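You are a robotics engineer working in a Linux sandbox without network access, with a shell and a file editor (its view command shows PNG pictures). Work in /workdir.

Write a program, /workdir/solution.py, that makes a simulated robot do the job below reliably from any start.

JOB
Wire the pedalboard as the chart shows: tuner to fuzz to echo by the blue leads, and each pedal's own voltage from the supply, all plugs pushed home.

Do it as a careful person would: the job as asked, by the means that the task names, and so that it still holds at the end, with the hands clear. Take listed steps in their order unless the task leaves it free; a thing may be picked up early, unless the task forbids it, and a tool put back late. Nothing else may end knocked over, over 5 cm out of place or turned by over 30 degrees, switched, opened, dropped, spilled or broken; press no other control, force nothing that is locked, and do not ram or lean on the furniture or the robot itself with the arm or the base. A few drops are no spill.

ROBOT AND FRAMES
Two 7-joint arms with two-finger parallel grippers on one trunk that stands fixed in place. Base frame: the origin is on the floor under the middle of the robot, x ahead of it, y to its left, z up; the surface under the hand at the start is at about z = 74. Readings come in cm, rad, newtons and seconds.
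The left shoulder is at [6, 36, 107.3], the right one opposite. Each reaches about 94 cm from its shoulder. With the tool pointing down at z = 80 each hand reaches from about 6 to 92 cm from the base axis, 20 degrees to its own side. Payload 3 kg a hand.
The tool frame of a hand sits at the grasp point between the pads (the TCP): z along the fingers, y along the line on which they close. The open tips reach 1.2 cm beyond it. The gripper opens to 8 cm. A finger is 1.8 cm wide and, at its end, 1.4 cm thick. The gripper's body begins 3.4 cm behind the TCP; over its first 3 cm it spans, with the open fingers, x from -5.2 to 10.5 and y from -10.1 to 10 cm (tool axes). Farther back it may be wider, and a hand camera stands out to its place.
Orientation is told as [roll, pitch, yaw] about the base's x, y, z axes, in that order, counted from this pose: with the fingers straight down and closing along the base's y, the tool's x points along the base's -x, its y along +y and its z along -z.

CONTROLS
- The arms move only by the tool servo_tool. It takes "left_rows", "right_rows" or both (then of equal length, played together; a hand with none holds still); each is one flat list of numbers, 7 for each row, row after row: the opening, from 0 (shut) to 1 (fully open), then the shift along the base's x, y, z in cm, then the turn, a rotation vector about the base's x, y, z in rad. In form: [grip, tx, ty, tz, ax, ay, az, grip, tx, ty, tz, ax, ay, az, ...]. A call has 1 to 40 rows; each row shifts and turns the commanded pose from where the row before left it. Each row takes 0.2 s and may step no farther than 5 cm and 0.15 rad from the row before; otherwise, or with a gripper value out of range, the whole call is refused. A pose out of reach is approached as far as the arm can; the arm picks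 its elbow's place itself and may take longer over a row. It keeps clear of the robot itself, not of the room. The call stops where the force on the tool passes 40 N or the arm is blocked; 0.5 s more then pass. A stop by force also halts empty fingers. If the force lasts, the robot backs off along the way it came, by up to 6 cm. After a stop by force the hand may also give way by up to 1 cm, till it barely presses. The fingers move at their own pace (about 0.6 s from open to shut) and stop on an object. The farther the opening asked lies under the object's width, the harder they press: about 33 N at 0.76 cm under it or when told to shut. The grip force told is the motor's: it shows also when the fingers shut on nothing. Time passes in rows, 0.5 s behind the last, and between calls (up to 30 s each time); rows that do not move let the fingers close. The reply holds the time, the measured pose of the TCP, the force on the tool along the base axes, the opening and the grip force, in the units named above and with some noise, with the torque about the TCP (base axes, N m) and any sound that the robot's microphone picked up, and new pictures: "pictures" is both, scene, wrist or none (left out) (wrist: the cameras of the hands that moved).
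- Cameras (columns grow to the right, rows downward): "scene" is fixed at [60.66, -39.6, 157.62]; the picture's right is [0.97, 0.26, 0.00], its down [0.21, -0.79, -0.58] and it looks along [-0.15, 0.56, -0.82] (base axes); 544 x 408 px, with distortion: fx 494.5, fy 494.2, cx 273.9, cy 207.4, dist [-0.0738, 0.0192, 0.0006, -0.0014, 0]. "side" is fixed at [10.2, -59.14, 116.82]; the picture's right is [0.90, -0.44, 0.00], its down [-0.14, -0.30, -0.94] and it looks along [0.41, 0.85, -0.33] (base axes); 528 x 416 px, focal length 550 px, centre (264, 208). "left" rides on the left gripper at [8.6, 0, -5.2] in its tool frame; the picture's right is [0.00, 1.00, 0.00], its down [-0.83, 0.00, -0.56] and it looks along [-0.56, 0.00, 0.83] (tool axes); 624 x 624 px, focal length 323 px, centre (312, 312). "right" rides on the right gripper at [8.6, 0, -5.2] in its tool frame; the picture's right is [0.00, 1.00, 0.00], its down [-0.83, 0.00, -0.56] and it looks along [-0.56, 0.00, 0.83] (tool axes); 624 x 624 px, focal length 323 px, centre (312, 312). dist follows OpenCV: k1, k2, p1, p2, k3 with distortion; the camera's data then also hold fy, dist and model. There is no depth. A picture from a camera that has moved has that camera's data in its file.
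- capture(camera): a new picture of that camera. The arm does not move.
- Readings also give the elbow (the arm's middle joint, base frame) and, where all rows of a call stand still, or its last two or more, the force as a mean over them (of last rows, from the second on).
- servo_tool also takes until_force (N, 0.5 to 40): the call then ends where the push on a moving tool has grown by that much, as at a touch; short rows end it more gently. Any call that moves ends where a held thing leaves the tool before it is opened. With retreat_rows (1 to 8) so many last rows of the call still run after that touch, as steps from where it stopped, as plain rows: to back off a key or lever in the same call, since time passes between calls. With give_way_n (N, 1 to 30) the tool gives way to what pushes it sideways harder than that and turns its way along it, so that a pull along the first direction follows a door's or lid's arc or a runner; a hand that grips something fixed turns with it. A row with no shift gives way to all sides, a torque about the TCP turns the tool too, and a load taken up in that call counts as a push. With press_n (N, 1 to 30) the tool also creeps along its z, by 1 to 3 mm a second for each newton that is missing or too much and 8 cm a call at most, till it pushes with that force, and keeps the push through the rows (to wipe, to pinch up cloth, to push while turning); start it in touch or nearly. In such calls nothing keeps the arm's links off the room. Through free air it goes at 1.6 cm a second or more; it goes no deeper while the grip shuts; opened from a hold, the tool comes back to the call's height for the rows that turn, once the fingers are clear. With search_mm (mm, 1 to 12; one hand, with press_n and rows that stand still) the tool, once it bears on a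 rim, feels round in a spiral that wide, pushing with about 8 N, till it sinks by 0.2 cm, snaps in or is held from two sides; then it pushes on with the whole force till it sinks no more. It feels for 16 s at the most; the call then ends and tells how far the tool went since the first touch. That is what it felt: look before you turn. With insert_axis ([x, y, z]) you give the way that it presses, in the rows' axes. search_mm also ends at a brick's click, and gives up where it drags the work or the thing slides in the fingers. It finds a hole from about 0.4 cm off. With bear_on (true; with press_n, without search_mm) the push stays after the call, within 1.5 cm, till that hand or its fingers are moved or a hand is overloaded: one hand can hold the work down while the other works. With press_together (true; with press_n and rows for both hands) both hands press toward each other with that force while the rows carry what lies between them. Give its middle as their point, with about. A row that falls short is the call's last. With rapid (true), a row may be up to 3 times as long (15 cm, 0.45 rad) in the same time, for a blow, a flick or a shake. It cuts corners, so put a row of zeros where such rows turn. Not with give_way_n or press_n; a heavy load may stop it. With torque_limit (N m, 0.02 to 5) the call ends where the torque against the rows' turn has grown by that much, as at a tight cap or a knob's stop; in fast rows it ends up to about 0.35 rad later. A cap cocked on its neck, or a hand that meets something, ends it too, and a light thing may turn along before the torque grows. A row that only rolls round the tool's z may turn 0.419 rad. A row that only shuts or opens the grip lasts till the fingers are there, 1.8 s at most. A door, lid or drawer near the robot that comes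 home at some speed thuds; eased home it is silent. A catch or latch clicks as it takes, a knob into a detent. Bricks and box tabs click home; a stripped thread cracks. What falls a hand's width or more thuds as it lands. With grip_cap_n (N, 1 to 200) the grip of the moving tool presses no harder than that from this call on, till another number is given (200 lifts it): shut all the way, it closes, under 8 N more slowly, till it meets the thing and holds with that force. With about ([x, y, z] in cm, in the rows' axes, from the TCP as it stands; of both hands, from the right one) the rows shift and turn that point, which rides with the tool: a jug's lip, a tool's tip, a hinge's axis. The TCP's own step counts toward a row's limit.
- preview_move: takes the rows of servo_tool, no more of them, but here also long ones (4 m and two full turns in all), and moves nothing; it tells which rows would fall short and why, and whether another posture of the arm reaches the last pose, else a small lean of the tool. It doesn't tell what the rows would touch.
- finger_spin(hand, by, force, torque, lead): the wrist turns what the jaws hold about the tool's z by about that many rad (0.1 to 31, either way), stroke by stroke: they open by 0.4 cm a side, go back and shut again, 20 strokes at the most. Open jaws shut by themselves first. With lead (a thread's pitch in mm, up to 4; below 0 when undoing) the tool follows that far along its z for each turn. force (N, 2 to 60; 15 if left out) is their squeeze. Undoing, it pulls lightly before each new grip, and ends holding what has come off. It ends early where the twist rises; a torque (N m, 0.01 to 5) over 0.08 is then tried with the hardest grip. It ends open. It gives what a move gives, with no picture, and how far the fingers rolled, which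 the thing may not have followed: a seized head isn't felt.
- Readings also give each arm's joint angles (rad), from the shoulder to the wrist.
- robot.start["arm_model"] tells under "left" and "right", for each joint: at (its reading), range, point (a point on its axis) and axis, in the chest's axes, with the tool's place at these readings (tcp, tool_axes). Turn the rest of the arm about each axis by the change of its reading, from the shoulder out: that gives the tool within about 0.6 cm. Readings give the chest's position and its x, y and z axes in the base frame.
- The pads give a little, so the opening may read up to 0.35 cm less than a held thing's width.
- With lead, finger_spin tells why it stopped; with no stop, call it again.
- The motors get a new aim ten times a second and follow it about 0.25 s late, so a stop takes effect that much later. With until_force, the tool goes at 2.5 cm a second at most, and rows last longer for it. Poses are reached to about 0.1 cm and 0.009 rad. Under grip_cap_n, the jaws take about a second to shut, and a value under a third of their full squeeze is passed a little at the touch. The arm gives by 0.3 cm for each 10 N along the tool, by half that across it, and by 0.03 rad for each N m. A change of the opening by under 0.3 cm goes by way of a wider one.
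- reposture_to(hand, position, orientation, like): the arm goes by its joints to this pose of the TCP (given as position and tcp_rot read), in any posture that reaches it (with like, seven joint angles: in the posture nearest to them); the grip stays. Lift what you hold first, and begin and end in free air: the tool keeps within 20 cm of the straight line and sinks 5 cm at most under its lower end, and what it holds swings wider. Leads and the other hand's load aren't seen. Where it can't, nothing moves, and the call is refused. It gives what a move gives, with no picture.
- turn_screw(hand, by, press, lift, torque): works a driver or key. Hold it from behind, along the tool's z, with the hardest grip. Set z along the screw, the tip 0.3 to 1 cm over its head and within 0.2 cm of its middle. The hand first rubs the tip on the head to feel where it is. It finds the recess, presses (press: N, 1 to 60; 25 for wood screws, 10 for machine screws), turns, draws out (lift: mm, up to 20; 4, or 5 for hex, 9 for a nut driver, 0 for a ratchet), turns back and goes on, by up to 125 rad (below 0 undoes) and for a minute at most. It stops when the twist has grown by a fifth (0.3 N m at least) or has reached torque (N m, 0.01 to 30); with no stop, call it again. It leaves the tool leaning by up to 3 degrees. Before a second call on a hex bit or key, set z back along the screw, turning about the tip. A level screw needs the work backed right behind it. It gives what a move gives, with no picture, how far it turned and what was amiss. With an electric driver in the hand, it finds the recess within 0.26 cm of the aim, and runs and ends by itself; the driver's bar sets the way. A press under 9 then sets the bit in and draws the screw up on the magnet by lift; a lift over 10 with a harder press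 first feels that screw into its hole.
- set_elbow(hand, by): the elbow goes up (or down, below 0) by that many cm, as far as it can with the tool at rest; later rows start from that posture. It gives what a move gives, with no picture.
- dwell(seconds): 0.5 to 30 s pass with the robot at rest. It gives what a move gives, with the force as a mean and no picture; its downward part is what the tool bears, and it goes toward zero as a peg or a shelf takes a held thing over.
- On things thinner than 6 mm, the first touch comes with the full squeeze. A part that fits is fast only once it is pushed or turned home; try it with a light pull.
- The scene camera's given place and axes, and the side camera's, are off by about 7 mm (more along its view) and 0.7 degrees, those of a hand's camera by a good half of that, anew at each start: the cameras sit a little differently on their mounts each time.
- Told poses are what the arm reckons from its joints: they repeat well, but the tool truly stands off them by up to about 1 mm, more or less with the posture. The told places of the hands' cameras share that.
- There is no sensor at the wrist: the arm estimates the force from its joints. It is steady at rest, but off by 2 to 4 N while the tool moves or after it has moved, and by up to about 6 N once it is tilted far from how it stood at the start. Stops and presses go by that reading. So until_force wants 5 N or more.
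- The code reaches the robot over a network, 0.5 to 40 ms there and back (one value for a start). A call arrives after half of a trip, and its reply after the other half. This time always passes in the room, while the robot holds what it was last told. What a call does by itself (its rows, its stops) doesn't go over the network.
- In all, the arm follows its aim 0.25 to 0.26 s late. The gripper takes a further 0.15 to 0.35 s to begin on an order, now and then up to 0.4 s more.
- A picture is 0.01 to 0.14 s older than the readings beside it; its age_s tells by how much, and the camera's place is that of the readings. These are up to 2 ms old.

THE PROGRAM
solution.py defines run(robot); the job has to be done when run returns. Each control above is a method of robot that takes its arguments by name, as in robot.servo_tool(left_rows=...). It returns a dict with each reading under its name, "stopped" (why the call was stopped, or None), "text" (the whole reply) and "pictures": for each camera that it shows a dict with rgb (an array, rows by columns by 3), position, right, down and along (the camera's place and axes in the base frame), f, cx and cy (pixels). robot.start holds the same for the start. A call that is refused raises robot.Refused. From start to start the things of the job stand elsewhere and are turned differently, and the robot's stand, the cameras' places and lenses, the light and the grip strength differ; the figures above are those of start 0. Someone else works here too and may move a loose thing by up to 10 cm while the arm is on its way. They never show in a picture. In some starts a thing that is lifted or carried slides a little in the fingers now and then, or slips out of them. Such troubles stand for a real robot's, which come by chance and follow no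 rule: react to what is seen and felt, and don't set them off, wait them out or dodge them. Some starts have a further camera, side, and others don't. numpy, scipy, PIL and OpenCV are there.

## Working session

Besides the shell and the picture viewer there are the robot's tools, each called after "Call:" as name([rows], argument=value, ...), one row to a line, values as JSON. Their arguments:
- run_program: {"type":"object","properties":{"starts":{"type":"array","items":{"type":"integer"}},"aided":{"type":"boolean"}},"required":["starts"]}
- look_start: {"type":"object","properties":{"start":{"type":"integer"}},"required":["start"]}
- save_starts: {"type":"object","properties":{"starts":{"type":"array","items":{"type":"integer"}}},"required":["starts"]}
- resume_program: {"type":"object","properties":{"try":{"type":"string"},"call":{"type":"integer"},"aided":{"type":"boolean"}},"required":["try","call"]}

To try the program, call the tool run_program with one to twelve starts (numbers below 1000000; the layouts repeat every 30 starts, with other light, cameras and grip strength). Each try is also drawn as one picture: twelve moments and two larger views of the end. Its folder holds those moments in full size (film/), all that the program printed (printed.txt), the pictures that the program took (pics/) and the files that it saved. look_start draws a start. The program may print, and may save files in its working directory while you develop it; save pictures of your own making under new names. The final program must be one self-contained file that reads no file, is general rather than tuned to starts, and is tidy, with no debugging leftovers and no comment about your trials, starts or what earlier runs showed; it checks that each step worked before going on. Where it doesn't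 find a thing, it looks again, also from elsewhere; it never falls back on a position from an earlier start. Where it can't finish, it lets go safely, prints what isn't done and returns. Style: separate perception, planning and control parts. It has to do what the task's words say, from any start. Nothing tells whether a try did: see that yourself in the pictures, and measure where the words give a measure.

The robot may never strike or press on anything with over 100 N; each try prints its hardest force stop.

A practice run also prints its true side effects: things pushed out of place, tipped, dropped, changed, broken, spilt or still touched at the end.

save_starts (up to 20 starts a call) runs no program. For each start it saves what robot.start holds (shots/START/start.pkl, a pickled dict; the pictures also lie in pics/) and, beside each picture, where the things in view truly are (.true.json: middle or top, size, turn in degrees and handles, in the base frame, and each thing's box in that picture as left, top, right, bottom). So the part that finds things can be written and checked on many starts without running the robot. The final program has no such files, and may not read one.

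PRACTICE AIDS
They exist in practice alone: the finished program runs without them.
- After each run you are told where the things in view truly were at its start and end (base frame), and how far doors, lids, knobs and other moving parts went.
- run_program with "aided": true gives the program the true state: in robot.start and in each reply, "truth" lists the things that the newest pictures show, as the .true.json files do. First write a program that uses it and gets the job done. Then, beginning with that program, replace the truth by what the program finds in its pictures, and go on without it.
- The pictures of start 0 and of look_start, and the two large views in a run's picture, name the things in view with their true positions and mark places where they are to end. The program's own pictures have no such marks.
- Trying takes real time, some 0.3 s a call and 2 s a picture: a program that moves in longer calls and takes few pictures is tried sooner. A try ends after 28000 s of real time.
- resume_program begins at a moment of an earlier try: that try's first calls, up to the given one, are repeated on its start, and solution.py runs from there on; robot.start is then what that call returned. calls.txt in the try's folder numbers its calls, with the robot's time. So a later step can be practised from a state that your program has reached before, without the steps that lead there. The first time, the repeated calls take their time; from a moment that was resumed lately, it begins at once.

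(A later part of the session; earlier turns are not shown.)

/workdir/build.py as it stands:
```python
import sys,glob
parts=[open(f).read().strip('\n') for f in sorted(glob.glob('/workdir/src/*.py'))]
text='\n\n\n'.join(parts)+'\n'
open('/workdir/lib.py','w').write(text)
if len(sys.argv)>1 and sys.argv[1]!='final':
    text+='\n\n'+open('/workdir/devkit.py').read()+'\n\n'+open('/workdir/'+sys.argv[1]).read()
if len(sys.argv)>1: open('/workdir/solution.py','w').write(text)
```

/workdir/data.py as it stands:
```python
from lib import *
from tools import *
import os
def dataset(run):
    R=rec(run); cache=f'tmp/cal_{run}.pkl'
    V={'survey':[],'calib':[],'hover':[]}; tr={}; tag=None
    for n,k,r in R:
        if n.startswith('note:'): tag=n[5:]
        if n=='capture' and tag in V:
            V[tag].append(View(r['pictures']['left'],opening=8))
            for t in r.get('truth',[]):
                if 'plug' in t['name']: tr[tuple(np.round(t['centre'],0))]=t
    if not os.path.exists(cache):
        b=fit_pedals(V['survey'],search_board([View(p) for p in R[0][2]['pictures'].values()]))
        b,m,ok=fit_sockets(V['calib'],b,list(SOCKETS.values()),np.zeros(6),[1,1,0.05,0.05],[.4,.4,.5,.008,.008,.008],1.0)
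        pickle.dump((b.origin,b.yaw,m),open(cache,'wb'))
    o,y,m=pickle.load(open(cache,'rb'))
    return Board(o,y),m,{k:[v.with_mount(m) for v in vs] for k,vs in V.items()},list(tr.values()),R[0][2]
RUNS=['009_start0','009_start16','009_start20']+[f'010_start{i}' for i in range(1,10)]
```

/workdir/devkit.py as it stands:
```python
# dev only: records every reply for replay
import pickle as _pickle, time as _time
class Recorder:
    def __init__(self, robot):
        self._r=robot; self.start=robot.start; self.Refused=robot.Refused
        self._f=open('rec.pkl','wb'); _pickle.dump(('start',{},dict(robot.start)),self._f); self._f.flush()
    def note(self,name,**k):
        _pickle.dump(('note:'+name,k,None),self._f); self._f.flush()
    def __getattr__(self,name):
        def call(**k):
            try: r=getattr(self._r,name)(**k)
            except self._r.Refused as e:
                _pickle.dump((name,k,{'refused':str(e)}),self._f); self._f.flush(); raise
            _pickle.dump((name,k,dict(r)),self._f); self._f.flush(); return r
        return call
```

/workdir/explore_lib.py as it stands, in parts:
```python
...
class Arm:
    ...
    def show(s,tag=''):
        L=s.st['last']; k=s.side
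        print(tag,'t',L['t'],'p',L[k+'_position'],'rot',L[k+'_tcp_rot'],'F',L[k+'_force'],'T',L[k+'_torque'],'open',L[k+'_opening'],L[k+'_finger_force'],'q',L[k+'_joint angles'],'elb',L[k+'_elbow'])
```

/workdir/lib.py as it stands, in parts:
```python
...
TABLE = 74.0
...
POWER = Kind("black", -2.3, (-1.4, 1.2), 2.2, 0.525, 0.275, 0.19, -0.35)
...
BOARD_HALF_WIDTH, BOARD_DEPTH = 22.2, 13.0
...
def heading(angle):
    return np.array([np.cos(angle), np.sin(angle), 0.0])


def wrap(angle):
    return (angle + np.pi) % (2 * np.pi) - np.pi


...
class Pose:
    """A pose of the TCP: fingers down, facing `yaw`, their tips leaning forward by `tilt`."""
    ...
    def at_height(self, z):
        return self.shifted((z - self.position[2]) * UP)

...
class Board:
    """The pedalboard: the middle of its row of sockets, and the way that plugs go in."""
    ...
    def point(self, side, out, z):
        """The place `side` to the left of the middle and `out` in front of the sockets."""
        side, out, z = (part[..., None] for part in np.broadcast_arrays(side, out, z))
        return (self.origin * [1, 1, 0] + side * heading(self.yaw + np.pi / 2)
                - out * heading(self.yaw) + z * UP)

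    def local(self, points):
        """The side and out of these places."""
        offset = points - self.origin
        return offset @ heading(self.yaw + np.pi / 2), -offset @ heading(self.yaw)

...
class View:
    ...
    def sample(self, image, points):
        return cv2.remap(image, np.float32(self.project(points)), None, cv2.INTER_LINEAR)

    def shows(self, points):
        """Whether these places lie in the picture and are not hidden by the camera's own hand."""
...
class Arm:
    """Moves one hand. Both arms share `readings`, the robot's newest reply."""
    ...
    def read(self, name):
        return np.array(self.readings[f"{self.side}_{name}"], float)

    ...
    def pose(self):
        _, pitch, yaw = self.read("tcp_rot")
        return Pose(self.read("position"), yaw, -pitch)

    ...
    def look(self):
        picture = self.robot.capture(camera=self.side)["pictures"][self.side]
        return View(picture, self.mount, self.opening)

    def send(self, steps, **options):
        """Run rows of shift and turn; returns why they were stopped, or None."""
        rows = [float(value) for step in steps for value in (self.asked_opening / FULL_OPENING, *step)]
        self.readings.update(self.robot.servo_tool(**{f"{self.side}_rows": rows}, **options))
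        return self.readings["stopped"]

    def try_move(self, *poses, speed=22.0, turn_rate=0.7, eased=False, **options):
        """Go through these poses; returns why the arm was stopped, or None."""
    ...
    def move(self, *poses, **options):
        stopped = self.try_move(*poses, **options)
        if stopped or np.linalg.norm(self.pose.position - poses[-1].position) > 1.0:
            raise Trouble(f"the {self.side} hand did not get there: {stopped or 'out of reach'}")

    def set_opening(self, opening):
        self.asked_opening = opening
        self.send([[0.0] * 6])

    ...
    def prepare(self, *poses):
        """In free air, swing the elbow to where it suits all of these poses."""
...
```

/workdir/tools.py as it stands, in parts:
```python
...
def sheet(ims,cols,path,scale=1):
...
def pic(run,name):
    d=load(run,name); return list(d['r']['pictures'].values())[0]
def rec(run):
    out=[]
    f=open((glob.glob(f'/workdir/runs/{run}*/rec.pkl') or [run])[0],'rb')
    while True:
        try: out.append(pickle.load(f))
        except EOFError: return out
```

View /workdir/tmp/a.png

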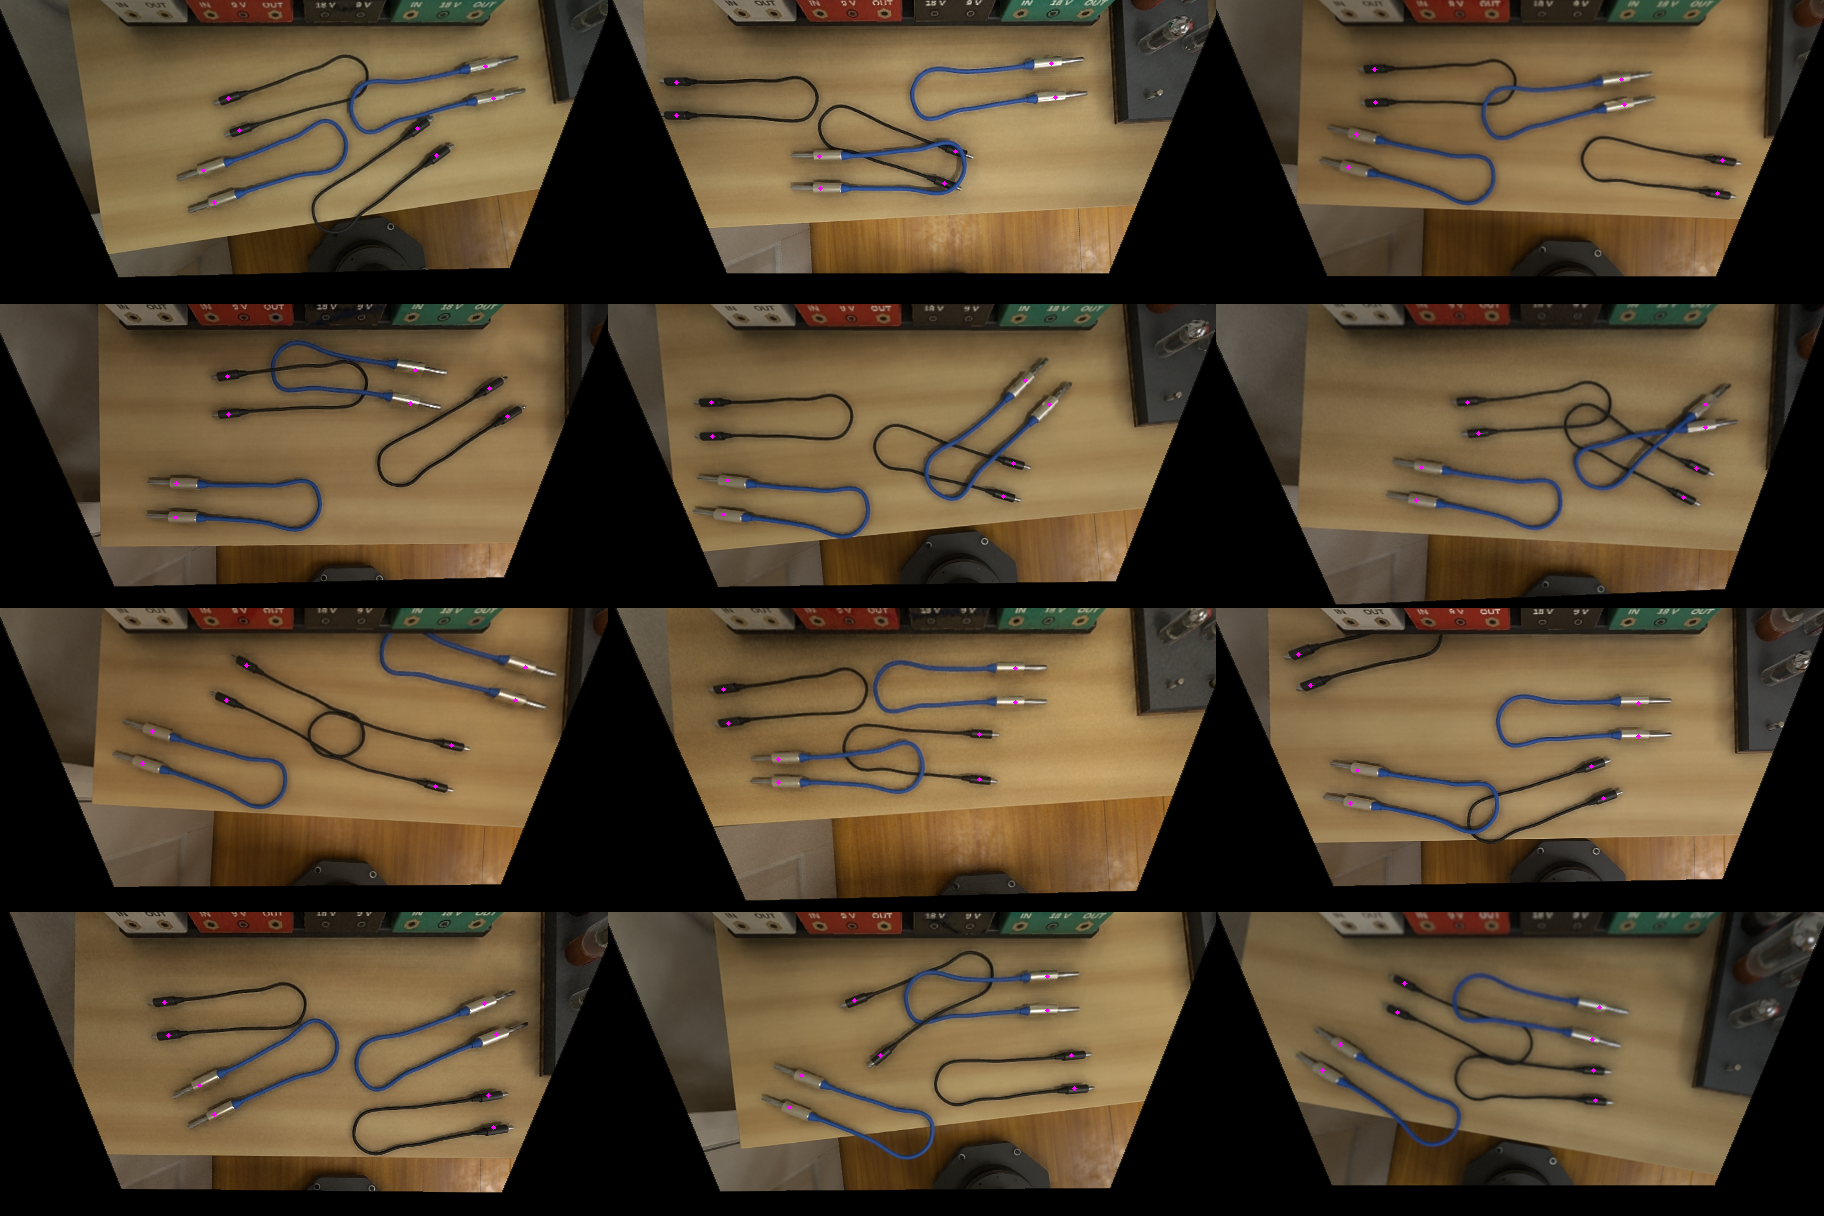

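```bash
cd /workdir; cat > x_common.py <<'EOF'
class X:
    def __init__(s,robot,board=None,mount=None):
        s.robot=robot=Recorder(robot); s.rd=dict(robot.start)
        s.L=Arm(robot,'left',s.rd); s.R=Arm(robot,'right',s.rd); s.board=board
        s.R.move(Pose(np.array([40,-32,110.]),0.0))
    def go(s,*p,**k):
        s.L.move(*p,**k)
    def tr(s,name,tag='',cam='scene'):
        s.robot.note(tag); r=s.robot.capture(camera=cam); b=s.board
        o=' '.join('(%.1f,%.1f,%.1f|%d/%d)'%(*b.local(np.array(x['centre'])),x['centre'][2],np.degrees(wrap(np.radians(x['yaw']+90)-b.yaw)),x['tilt']) for x in r['truth'] if name in x['name'])
        print(tag,'tcp %.1f,%.1f,%.1f'%(*b.local(s.L.pose.position),s.L.pose.position[2]),o)
        return [x for x in r['truth'] if name in x['name']]
    def pick(s,c,a,kind,m,tilt=0):
        L=s.L; g=Pose(np.array(c)+(kind.hold if abs(m)<0.2 else -0.3)*heading(a),a+m,tilt).at_height(75.4+0.9*np.sin(tilt))
        L.asked_opening=1.8*np.tan(abs(m))+2*kind.radius/np.cos(m)+1.0
        L.prepare(g.at_height(87),g)
        s.go(g.at_height(87),g.at_height(78)); L.try_move(g,speed=2,until_force=8)
        s.robot.note('open'); L.look(); L.set_opening(0); print('shut',L.opening,L.read('force')); s.robot.note('shut'); L.look(); return g
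    def push(s,n,step=0.15,lim=18):
        b=s.board; L=s.L
        for k in range(n):
            L.send([[*(step*heading(b.yaw)),0,0,0]]); F=L.read('force')
            print('   d %.2f F %.1f %.1f %.1f'%(b.local(L.pose.position)[1],-F@heading(b.yaw),F@heading(b.yaw+1.57),F[2]),[x for x in s.rd['text'].split('\n') if 'heard' in x])
            if -F@heading(b.yaw)>lim: break
EOF
cat > x_pow.py <<'EOF'
def run(robot):
    b=Board(np.array([65.755,15.48,77.95])-6.15*heading(-0.0198),-0.0198)
    x=X(robot,b); L=x.L
    g=x.pick([39.6,5.6,0],np.radians(-71),POWER,0.0); x.tr('plug','grasped')
    x.go(g.at_height(82),speed=8)
    x.go(Pose(b.point(-8,12,96),g.yaw),speed=10); x.tr('plug','mid')
    x.go(Pose(b.point(-6,8,111),g.yaw),speed=10); x.tr('plug','high')
    x.go(Pose(b.point(6,7,111),b.yaw),speed=10,eased=True); x.tr('power plug','turned'); x.tr('power plug','turned','left')
    for z in (104,96,88,80):
        x.go(Pose(b.point(6,7,z),b.yaw),speed=8); x.tr('power plug','low')
    x.tr('power plug','low','left')
    for s in (2,-2,-6.4):
        x.go(Pose(b.point(s,7,80),b.yaw),speed=5); x.tr('power plug','side')
    z=77.95+75.4-74.53
    x.go(Pose(b.point(-6.4,3.2,z),b.yaw),speed=5); x.tr('power plug','pre','left')
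    x.go(Pose(b.point(-6.4,2.7,z),b.yaw),speed=5)
    x.push(14); x.tr('power plug','in','left')
    L.set_opening(1.9); x.go(L.pose.at_height(86),speed=8); T=x.tr('power plug','released')
    L.asked_opening=8; x.go(Pose(b.point(0,12,101),b.yaw,-0.15)); x.tr('plug','survey','left')
EOF
cat x_common.py x_pow.py > tmp/x.py; python build.py tmp/x.py
```

```text
(no output)
```

Call:
run_program(starts=[6], aided=true)

```text
start 6: the program ran to its end; ended at 44 s after 50 calls; force stops 0; side effects: none; picture: runs/011_start6/film.png
truly, at the start (base frame, cm): blue patch lead middle [39.4, 25.6, 74.5]; patch plug middle [39.6, 37.2, 74.7], turned -11.0 degrees; patch plug middle [43.7, 36.2, 74.7], turned -11.0 degrees; blue patch lead middle [49.4, 12.4, 74.3]; patch plug middle [51.4, 1.0, 74.7], turned 180.0 degrees; patch plug middle [47.2, 1.0, 74.7], turned 180.0 degrees; black power lead middle [59.3, 32.8, 74.3]; power plug middle [54.5, 41.9, 74.5], turned 19.0 degrees; power plug middle [58.4, 43.3, 74.5], turned 19.0 degrees; black power lead middle [38.4, 16.0, 74.3]; power plug middle [43.6, 7.0, 74.5], turned -162.0 degrees; power plug middle [39.6, 5.6, 74.5], turned -161.0 degrees; door lever middle [23.9, 60.1, 102.1], turned to -0.0 degrees (shut 0.0, open 40.0); small valve middle [53.4, -13.4, 78.2], turned -30.0 degrees; fuse middle [47.5, -13.4, 76.0], turned -90.0 degrees; rectifier valve middle [59.2, -13.4, 79.4], turned -65.0 degrees
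truly, at the end (base frame, cm): blue patch lead middle [39.6, 25.5, 74.3]; patch plug middle [39.6, 37.2, 74.7], turned -11.0 degrees; patch plug middle [43.7, 36.2, 74.7], turned -11.0 degrees; blue patch lead middle [49.4, 12.4, 74.3]; patch plug middle [51.4, 1.0, 74.7], turned 180.0 degrees; patch plug middle [47.2, 1.0, 74.7], turned 180.0 degrees; black power lead middle [59.3, 32.8, 74.3]; power plug middle [54.5, 41.9, 74.5], turned 19.0 degrees; power plug middle [58.4, 43.3, 74.5], turned 19.0 degrees; black power lead middle [46.7, 13.5, 75.1]; power plug middle [54.9, 19.6, 74.6], turned -91.0 degrees; power plug middle [58.1, 9.3, 77.8], turned -91.0 degrees; pedalboard middle [65.6, 15.6, 77.9], turned -91.0 degrees; wiring chart middle [80.1, 17.6, 87.7], turned -88.0 degrees; pilot bulb middle [47.5, -18.6, 76.5], turned -90.0 degrees; small valve middle [53.4, -18.6, 78.2], turned -70.0 degrees
truly, parts that move: door lever turns from 0 (shut) to 40 (open) degrees: -0 at the start, -0 to -0 on the way, -0 at the end
4.7|-88/90) (26.2,5.6,74.5|110/90) (27.7,1.8,74.5|110/90) (-8.9,15.8,74.5|-70/90) (-10.4,19.7,74.6|-69/91)
mid tcp -8.1,11.9,96.0 (21.2,20.4,74.7|80/90) (20.3,16.3,74.7|80/90) (-14.8,7.9,74.7|-88/90) (-14.8,12.1,74.7|-88/90) (26.2,5.6,74.5|110/90) (27.7,1.8,74.5|110/90) (-9.5,13.8,74.6|95/89) (-8.3,11.8,95.2|-68/91)
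high tcp -6.0,8.0,111.0 (21.2,20.4,74.7|80/90) (20.3,16.3,74.7|80/90) (-14.8,7.9,74.7|-88/90) (-14.8,12.1,74.7|-88/90) (26.2,5.6,74.5|110/90) (27.7,1.8,74.5|110/90) (-6.2,7.0,78.9|91/20) (-6.3,7.9,110.2|-69/91)
turned tcp 5.9,7.0,111.0 (26.2,5.6,74.5|110/90) (27.7,1.8,74.5|110/90) (4.4,12.5,77.8|172/7) (6.1,6.6,110.2|0/91)
turned tcp 5.9,7.0,111.0 (26.2,5.6,74.5|110/90) (27.7,1.8,74.5|110/90) (4.4,12.5,77.8|172/7) (6.1,6.6,110.2|0/91)
low tcp 6.0,6.9,104.0 (26.2,5.6,74.5|110/90) (27.7,1.8,74.5|110/90) (4.7,13.5,76.0|159/25) (6.1,6.5,103.2|0/91)
low tcp 6.0,7.1,96.0 (26.2,5.6,74.5|110/90) (27.7,1.8,74.5|110/90) (5.0,13.8,75.3|116/57) (6.1,6.6,95.2|0/91)
low tcp 6.0,7.0,87.9 (26.2,5.6,74.5|110/90) (27.7,1.8,74.5|110/90) (5.7,10.8,75.0|-7/69) (6.1,6.6,87.1|0/90)
low tcp 6.0,6.9,80.1 (26.2,5.6,74.5|110/90) (27.7,1.8,74.5|110/90) (4.1,5.2,74.6|-33/90) (6.1,6.5,79.3|0/91)
low tcp 6.0,6.9,80.1 (26.2,5.6,74.5|110/90) (27.7,1.8,74.5|110/90) (4.1,5.2,74.6|-33/90) (6.1,6.5,79.3|0/91)
side tcp 2.0,7.1,80.0 (26.2,5.6,74.5|110/90) (27.7,1.8,74.5|110/90) (4.1,5.2,74.6|-32/90) (2.1,6.6,79.2|0/91)
side tcp -2.1,7.0,80.0 (26.2,5.6,74.5|110/90) (27.7,1.8,74.5|110/90) (3.9,5.0,74.6|-15/90) (-1.9,6.6,79.2|0/91)
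side tcp -6.4,7.0,80.0 (26.2,5.6,74.5|110/90) (27.7,1.8,74.5|110/90) (3.7,4.9,74.6|0/90) (-6.3,6.5,79.3|0/90)
pre tcp -6.3,3.2,78.8 (26.2,5.6,74.5|110/90) (27.7,1.8,74.5|110/90) (3.7,4.8,74.6|0/90) (-6.3,2.8,78.0|0/91)
   d 2.59 F 1.3 0.4 -0.3 []
   d 2.54 F 5.1 -0.3 -0.7 []
   d 2.35 F 3.6 1.0 -2.7 []
   d 2.25 F 5.5 1.7 -2.1 []
   d 2.17 F 7.1 1.7 -0.1 []
   d 1.97 F 6.4 2.8 -0.5 []
   d 1.87 F 6.2 2.1 -0.9 ['heard: snap']
   d 1.76 F 7.5 1.5 -1.6 []
   d 1.75 F 12.2 1.8 -0.1 []
   d 1.75 F 15.7 3.1 2.0 []
   d 1.71 F 20.1 2.7 0.7 []
in tcp -6.4,1.7,78.7 (26.2,5.6,74.5|110/90) (27.7,1.8,74.5|110/90) (3.9,4.8,74.6|0/90) (-6.3,1.3,77.9|0/88)
released tcp -6.4,1.0,86.2 (26.2,5.6,74.5|110/90) (27.7,1.8,74.5|110/90) (3.9,4.8,74.6|0/90) (-6.3,1.4,77.8|0/89)
survey tcp 0.0,12.0,100.9 (21.2,20.4,74.7|80/90) (20.3,16.3,74.7|80/90) (-14.8,7.9,74.7|-88/90) (-14.8,12.1,74.7|-88/90) (26.2,5.6,74.5|110/90) (27.7,1.8,74.5|110/90) (3.9,4.8,74.6|0/90) (-6.3,1.4,77.8|0/89)
```

```bash
cd /workdir; head -3 runs/011_start6/printed.txt | cut -c1-300; cat > show.py <<'EOF'
import sys
from tools import *
# show.py run cam idx-list [cols] [scale]
R=[(n,k,r) for n,k,r in rec(sys.argv[1])]
ims=[];tag=''
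for n,k,r in R:
    if n.startswith('note:'): tag=n[5:]
    if n=='capture' and k['camera'] in sys.argv[2]:
        im=r['pictures'][k['camera']]['rgb'].copy(); cv2.putText(im,f'{len(ims)} {tag}',(5,20),0,0.7,(255,255,0),2); ims.append(im)
print(len(ims))
idx=eval(sys.argv[3]) if len(sys.argv)>3 and sys.argv[3] else range(len(ims))
sheet([ims[i] for i in idx],int(sys.argv[4]) if len(sys.argv)>4 else 4,'tmp/a.png',float(sys.argv[5]) if len(sys.argv)>5 else 0.7)
EOF
python show.py 011_start6 left "[0,1,3,4,5,6]" 3 0.9
```

```text
shut 0.97 [1.3 0.1 0.4]
grasped tcp -10.1,19.9,75.3 (21.2,20.4,74.7|80/90) (20.3,16.3,74.7|80/90) (-14.8,7.9,74.7|-88/90) (-14.8,12.1,74.7|-88/90) (26.2,5.6,74.5|110/90) (27.7,1.8,74.5|110/90) (-8.9,15.8,74.5|-70/90) (-10.4,19.7,74.6|-69/91)
mid tcp -8.1,11.9,96.0 (21.2,20.4,74.7|80/90) (20.3,16.3,74.7|80/90) (-14.8,7.9,74.7|-88/90) (-14.8,12.1,74.7|-88/90) (26.2,5.6,74.5|110/90) (27.7,1.8,74.5|110/90) (-9.5,13.8,74.6|95/89) (-8.3,11.8,95.2|-68/91)
7
```

View /workdir/tmp/a.png

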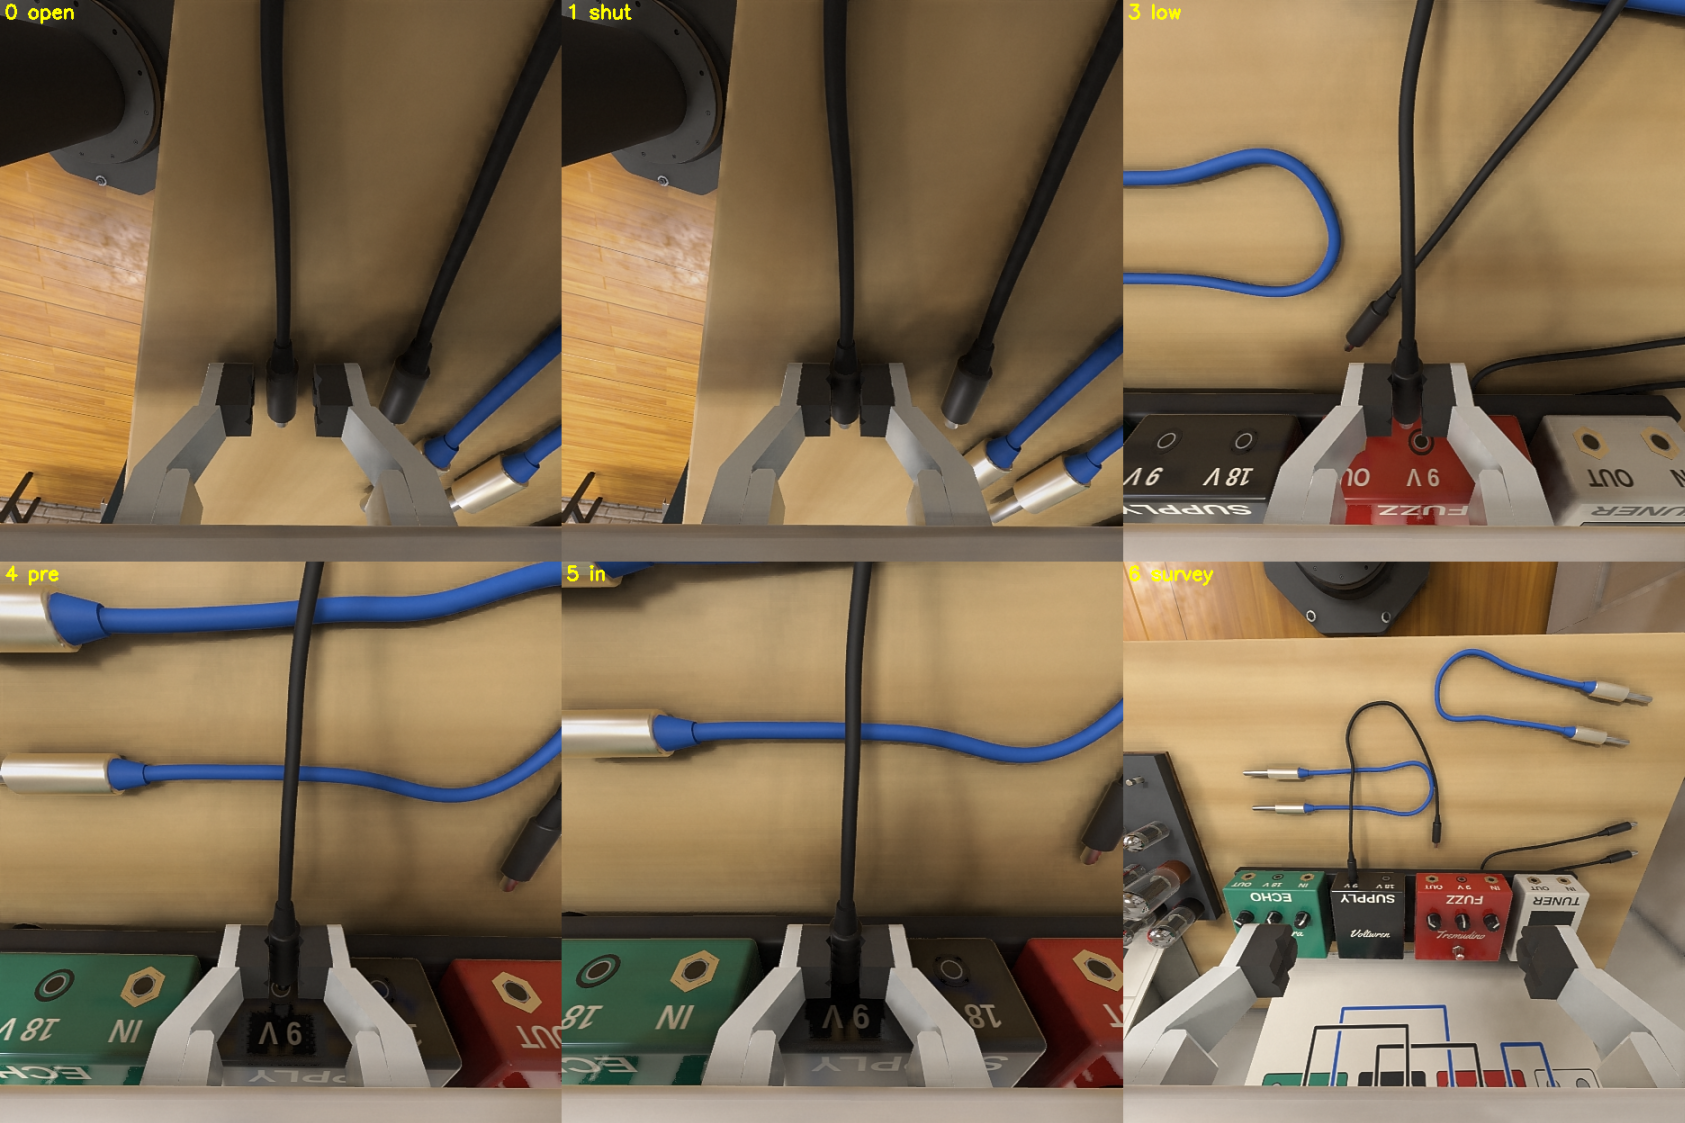

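```bash
cd /workdir
cat > t4.py <<'EOF'
from tools import *
P=[r['pictures']['left']['rgb'] for n,k,r in rec('011_start6') if n=='capture' and k['camera']=='left']
Q=[pic('008_start0',n)['rgb'] for n in ('Bb','Bc','Bl','Bp')]
def z(im):
    c=im[350:540,252:372].astype(np.float32)/255
    return cv2.resize(np.uint8(255*c**0.6),None,fx=4,fy=4,interpolation=cv2.INTER_CUBIC)
sheet([z(P[i]) for i in (1,2,3,4)]+[z(q) for q in Q],4,'tmp/a.png')
EOF
python t4.py
```

```text
(no output)
```

View /workdir/tmp/a.png

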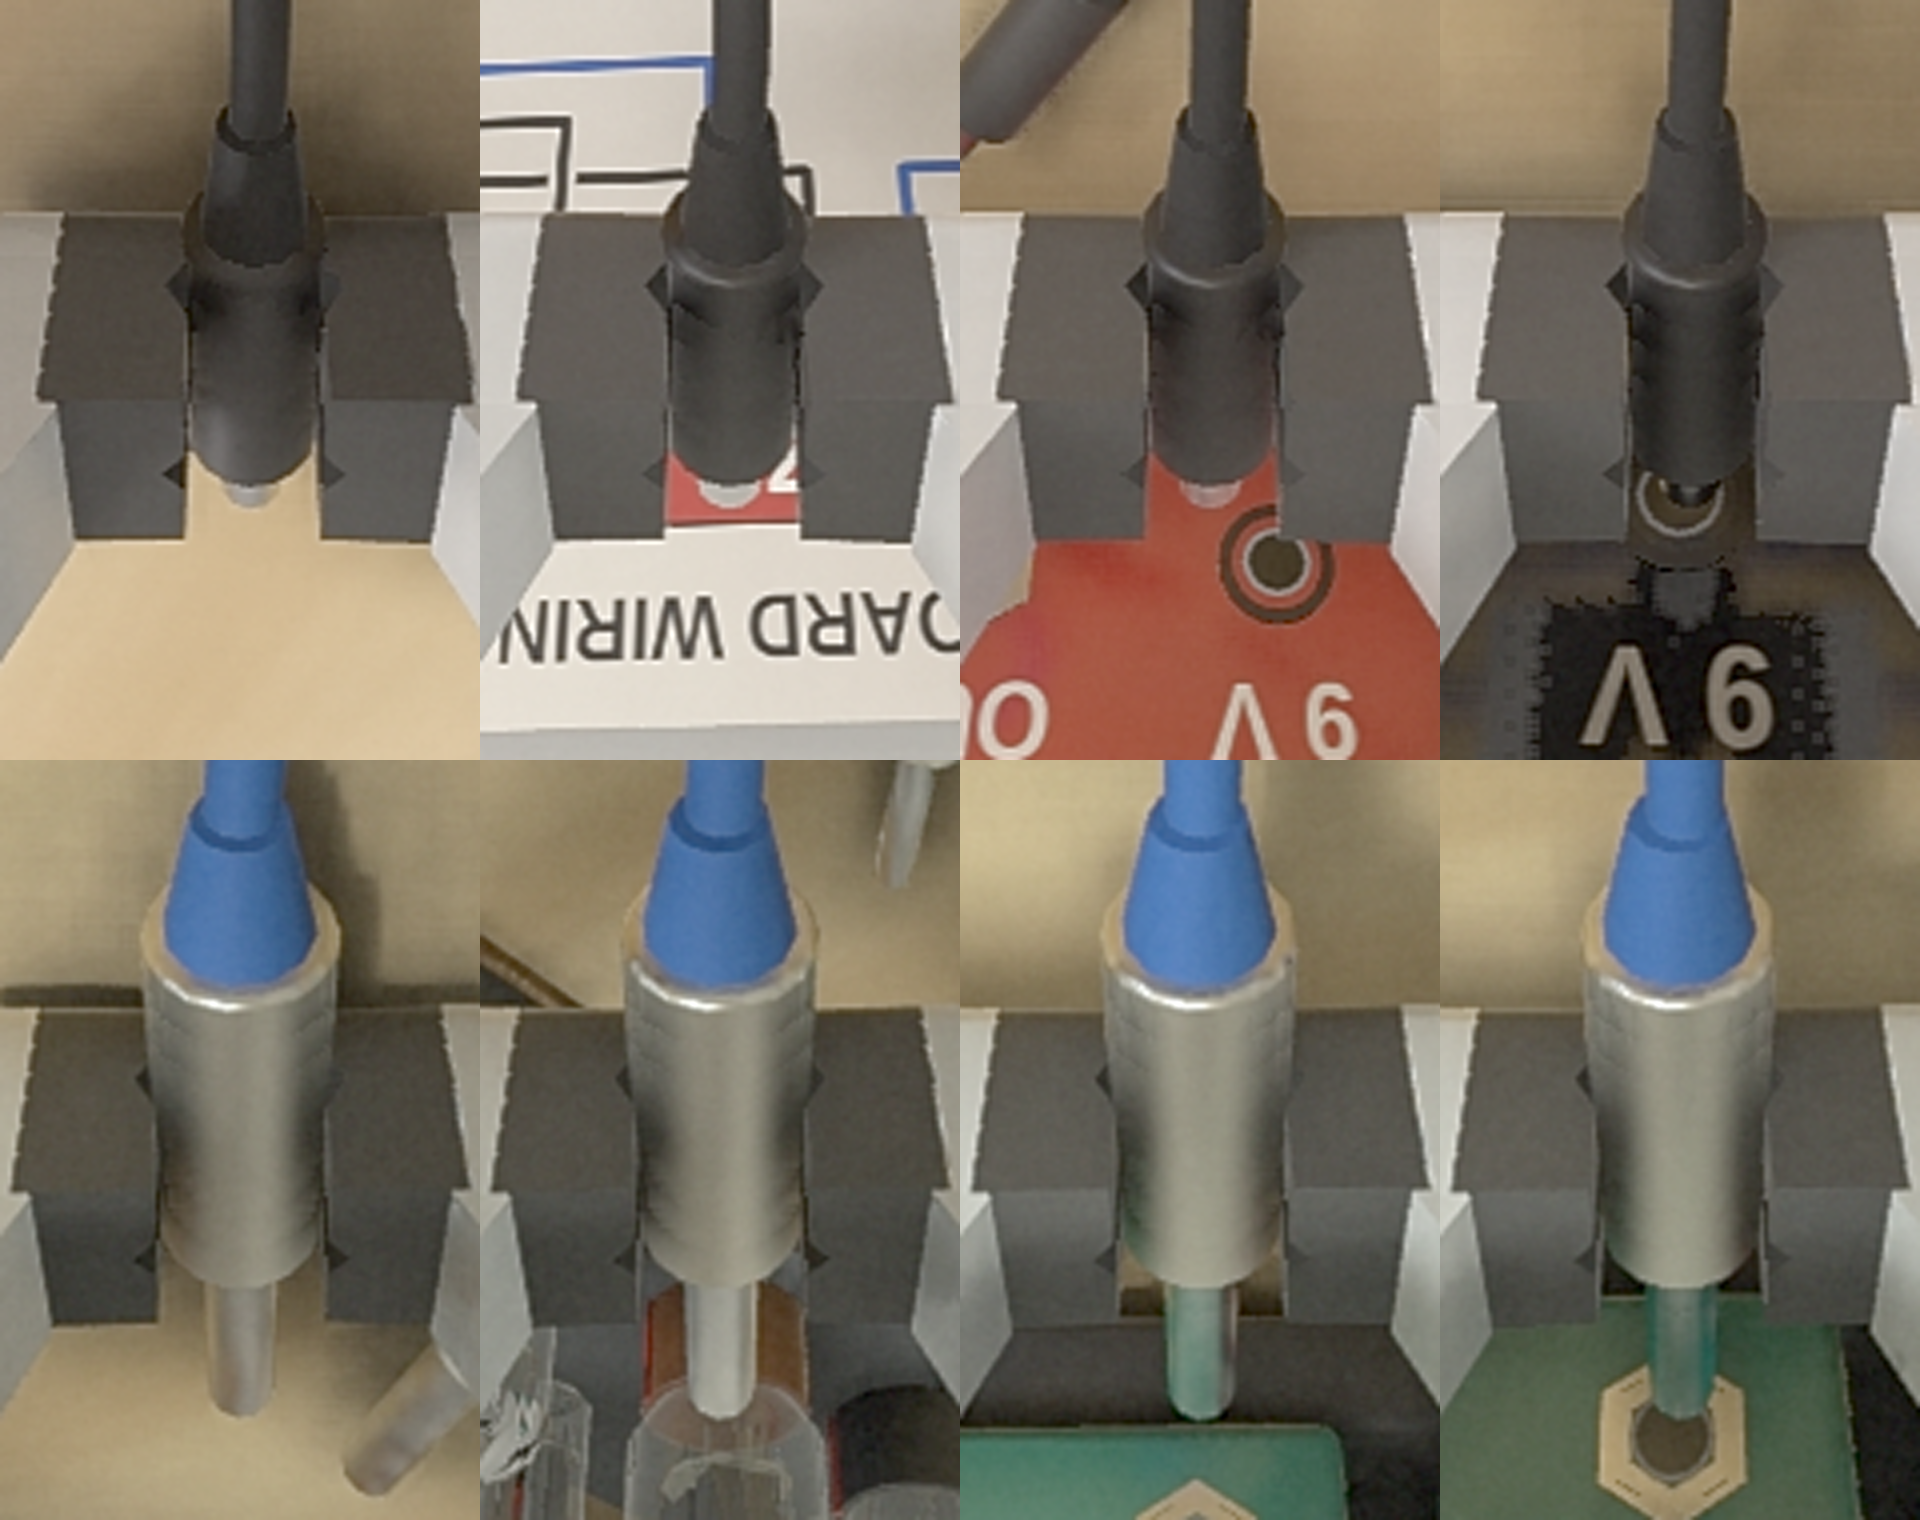

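```bash
cd /workdir; cat > src/c_table.py <<'EOF'
# ======================================================================================
# Perception: the table and the leads on it
# ======================================================================================

@dataclass(frozen=True, eq=False)
class Grid:
    """Cells over the table: rows along x, columns along y."""
    corner: np.ndarray
    shape: tuple
    per_cm: float

    @classmethod
    def around(cls, points, margin, per_cm):
        low, high = points.min(0)[:2] - margin, points.max(0)[:2] + margin
        return cls(low, tuple(np.int32((high - low) * per_cm)), per_cm)

    def places(self, z):
        flat = np.moveaxis(np.indices(self.shape), 0, -1) / self.per_cm + self.corner
        return np.dstack([flat, np.full(self.shape, z)])

    def at(self, layer, points, outside=0):
        """The layer's values at these places."""
        row, column = (np.int32((points[..., k] - self.corner[k]) * self.per_cm + 0.5) for k in (0, 1))
        inside = (row >= 0) & (row < self.shape[0]) & (column >= 0) & (column < self.shape[1])
        return np.where(inside, layer[row * inside, column * inside], outside)

    def disc(self, radius):
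        size = 2 * int(round(radius * self.per_cm)) + 1
        return cv2.getStructuringElement(cv2.MORPH_ELLIPSE, (size, size))

    def distance_to(self, mask):
        return cv2.distanceTransform(np.uint8(~mask), cv2.DIST_L2, 5) / self.per_cm


def tint(rgb):
    """Blue and green over red, as logarithms: alike in light and in shade."""
    logs = np.log(np.float32(rgb) + 4)
    return logs[..., [2, 1]] - logs[..., :1]


class Ground:
    """What one view shows at the level of the table, as layers from 0 to 1 on a grid."""

    def __init__(self, view, board, grid):
        self.grid, self.places = grid, grid.places(TABLE + 0.5)
        side, out = board.local(self.places)
        self.seen = view.shows(self.places) & ((out > 0.8) | (abs(side) > BOARD_HALF_WIDTH + 0.8))
        rgb = view.sample(view.rgb, self.places)
        middle = self.seen & (abs(side) < 30) & (out > 3) & (out < 17)
        wood = np.median(rgb[middle if middle.any() else self.seen], 0)
        rgb[~self.seen] = wood
        backdrop = cv2.medianBlur(rgb, 2 * int(2.2 * grid.per_cm) + 1)
        off_colour = (tint(backdrop) - tint(wood)) / [0.2, 0.08]
        self.wooden = self.seen & (np.hypot(off_colour[..., 0], off_colour[..., 1]) < 1)

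        rgb = cv2.GaussianBlur(np.float32(rgb), (0, 0), 0.7)
        level = np.float32(backdrop[..., 1]) + 4
        self.blue = np.clip((rgb[..., 2] - rgb[..., 0]) / level / 0.4, 0, 1)
        self.black = np.clip((0.8 - rgb.max(-1) / (backdrop.max(-1) + 1.0)) / 0.45, 0, 1) * (1 - self.blue)
        self.grey = np.clip((tint(rgb) - tint(backdrop))[..., 0] / 0.22, 0, 1) * (1 - self.blue)
        self.solid = np.maximum(self.blue, self.grey)
EOF
python build.py; cat > t5.py <<'EOF'
from data import *
import time
ims=[]
def up(a): return a[::-1,::-1]
for run in RUNS[:12]:
    b,m,V,T,s=dataset(run)
    g=Grid.around(b.point([-36,36],[[0],[30]],0).reshape(-1,3),1,10)
    v=V['survey'][1]; t=time.time()
    G=Ground(v,b,g); print(time.time()-t)
    im=np.uint8(np.dstack([G.black,G.grey,G.blue])*255); im[~G.wooden]=im[~G.wooden]//2+60
    ims.append(up(im))
sheet(ims,3,'tmp/a.png',0.85)
EOF
python t5.py | tail -1
```

```text
0.09067511558532715
```

View /workdir/tmp/a.png

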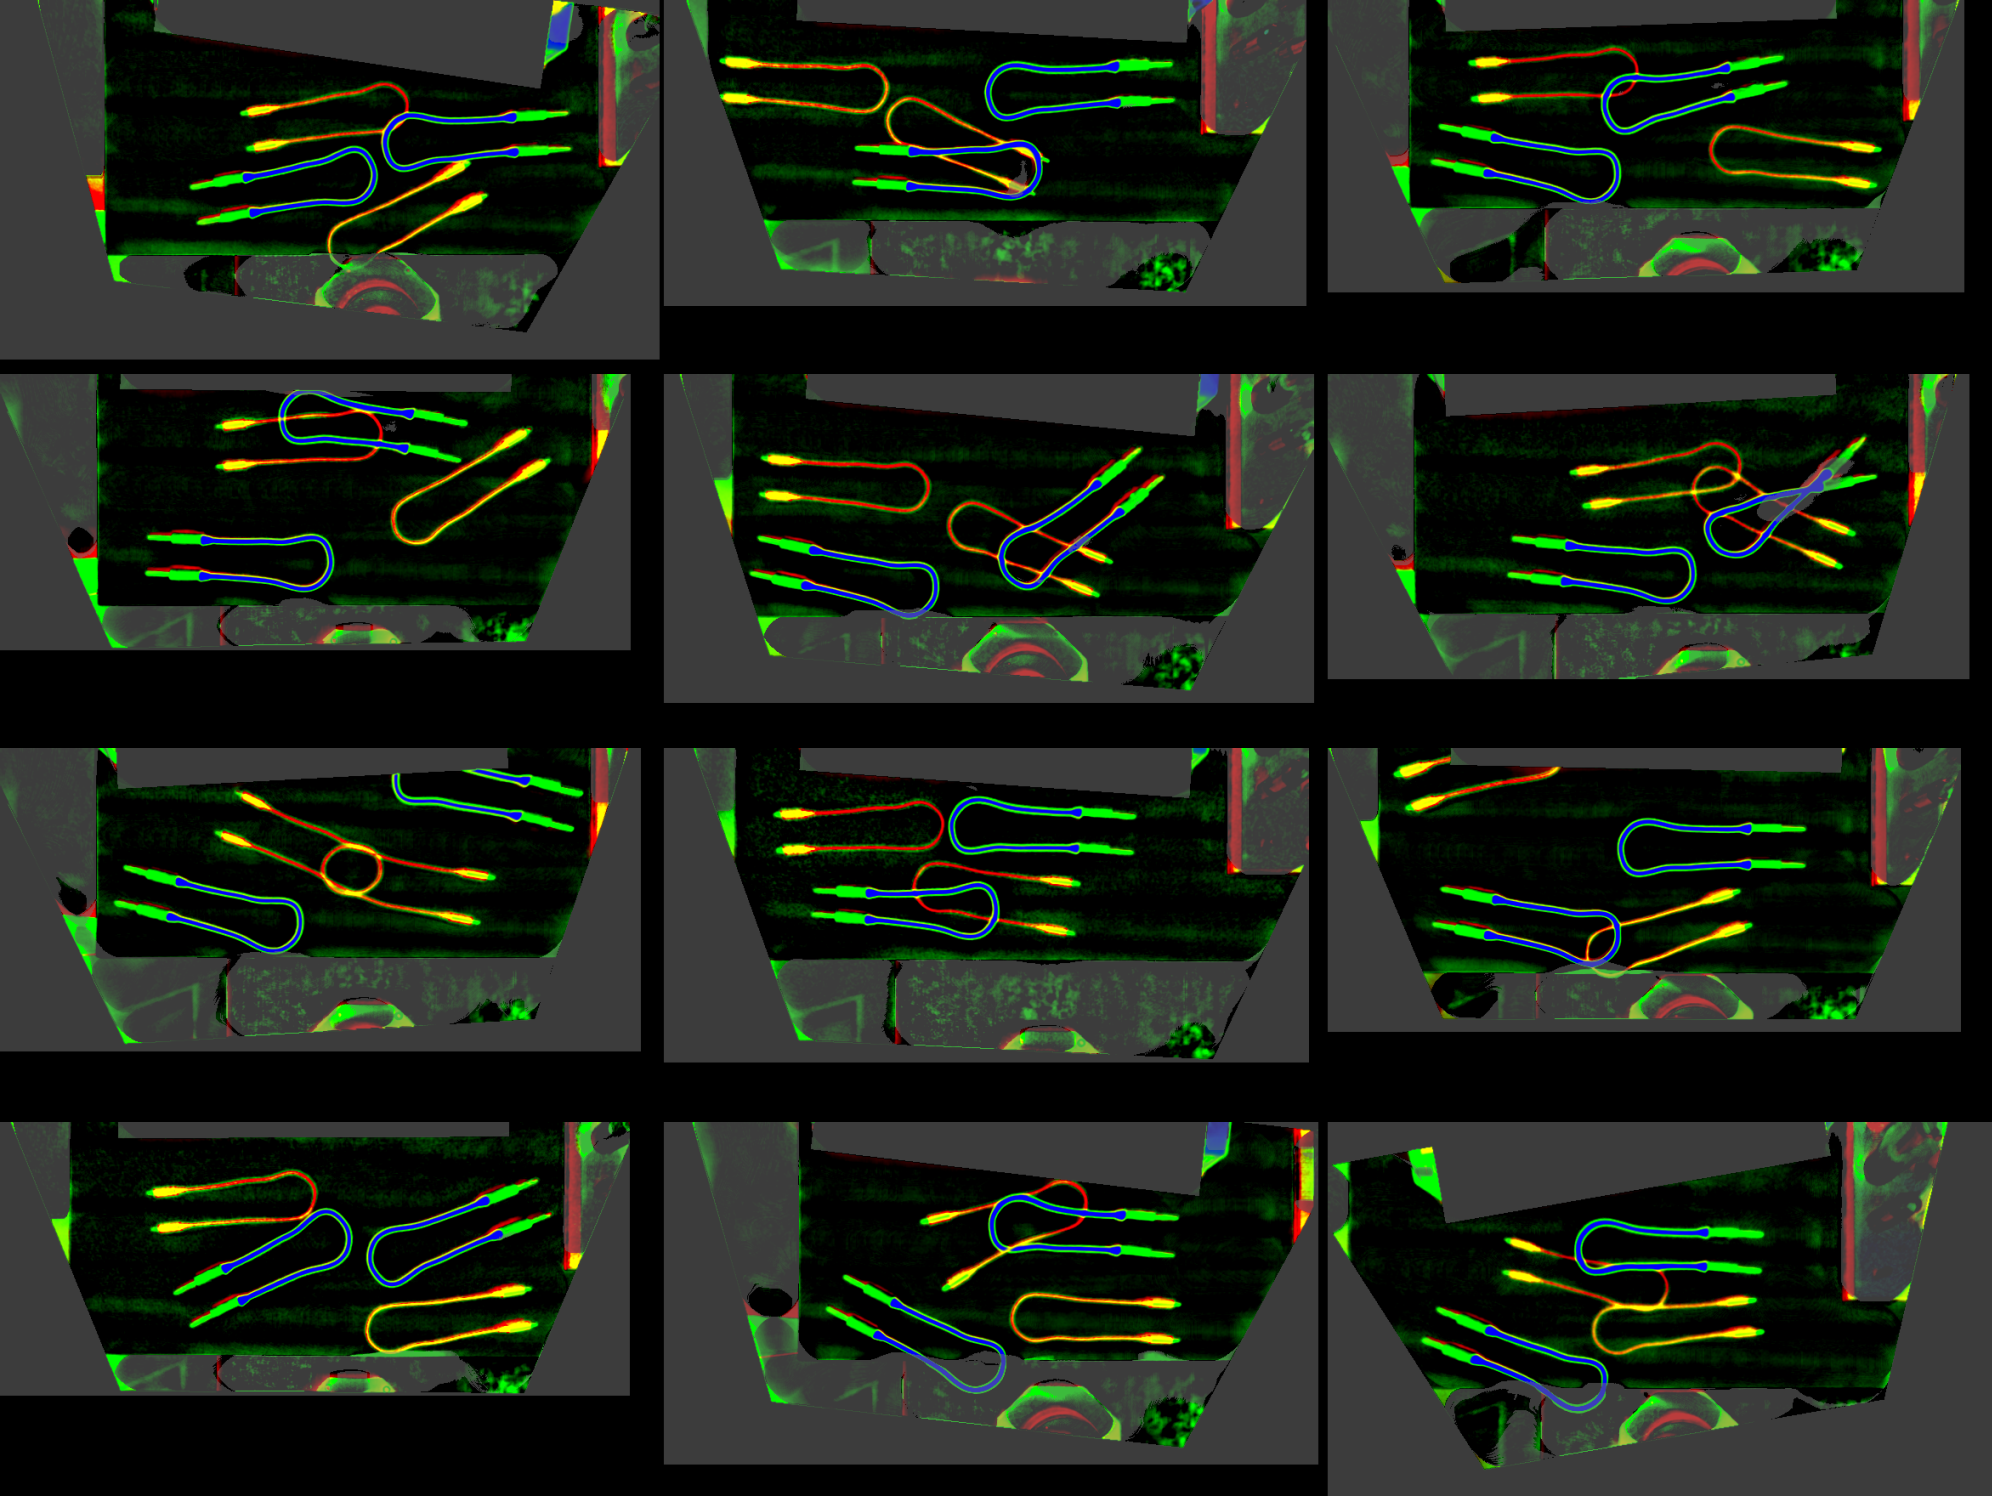

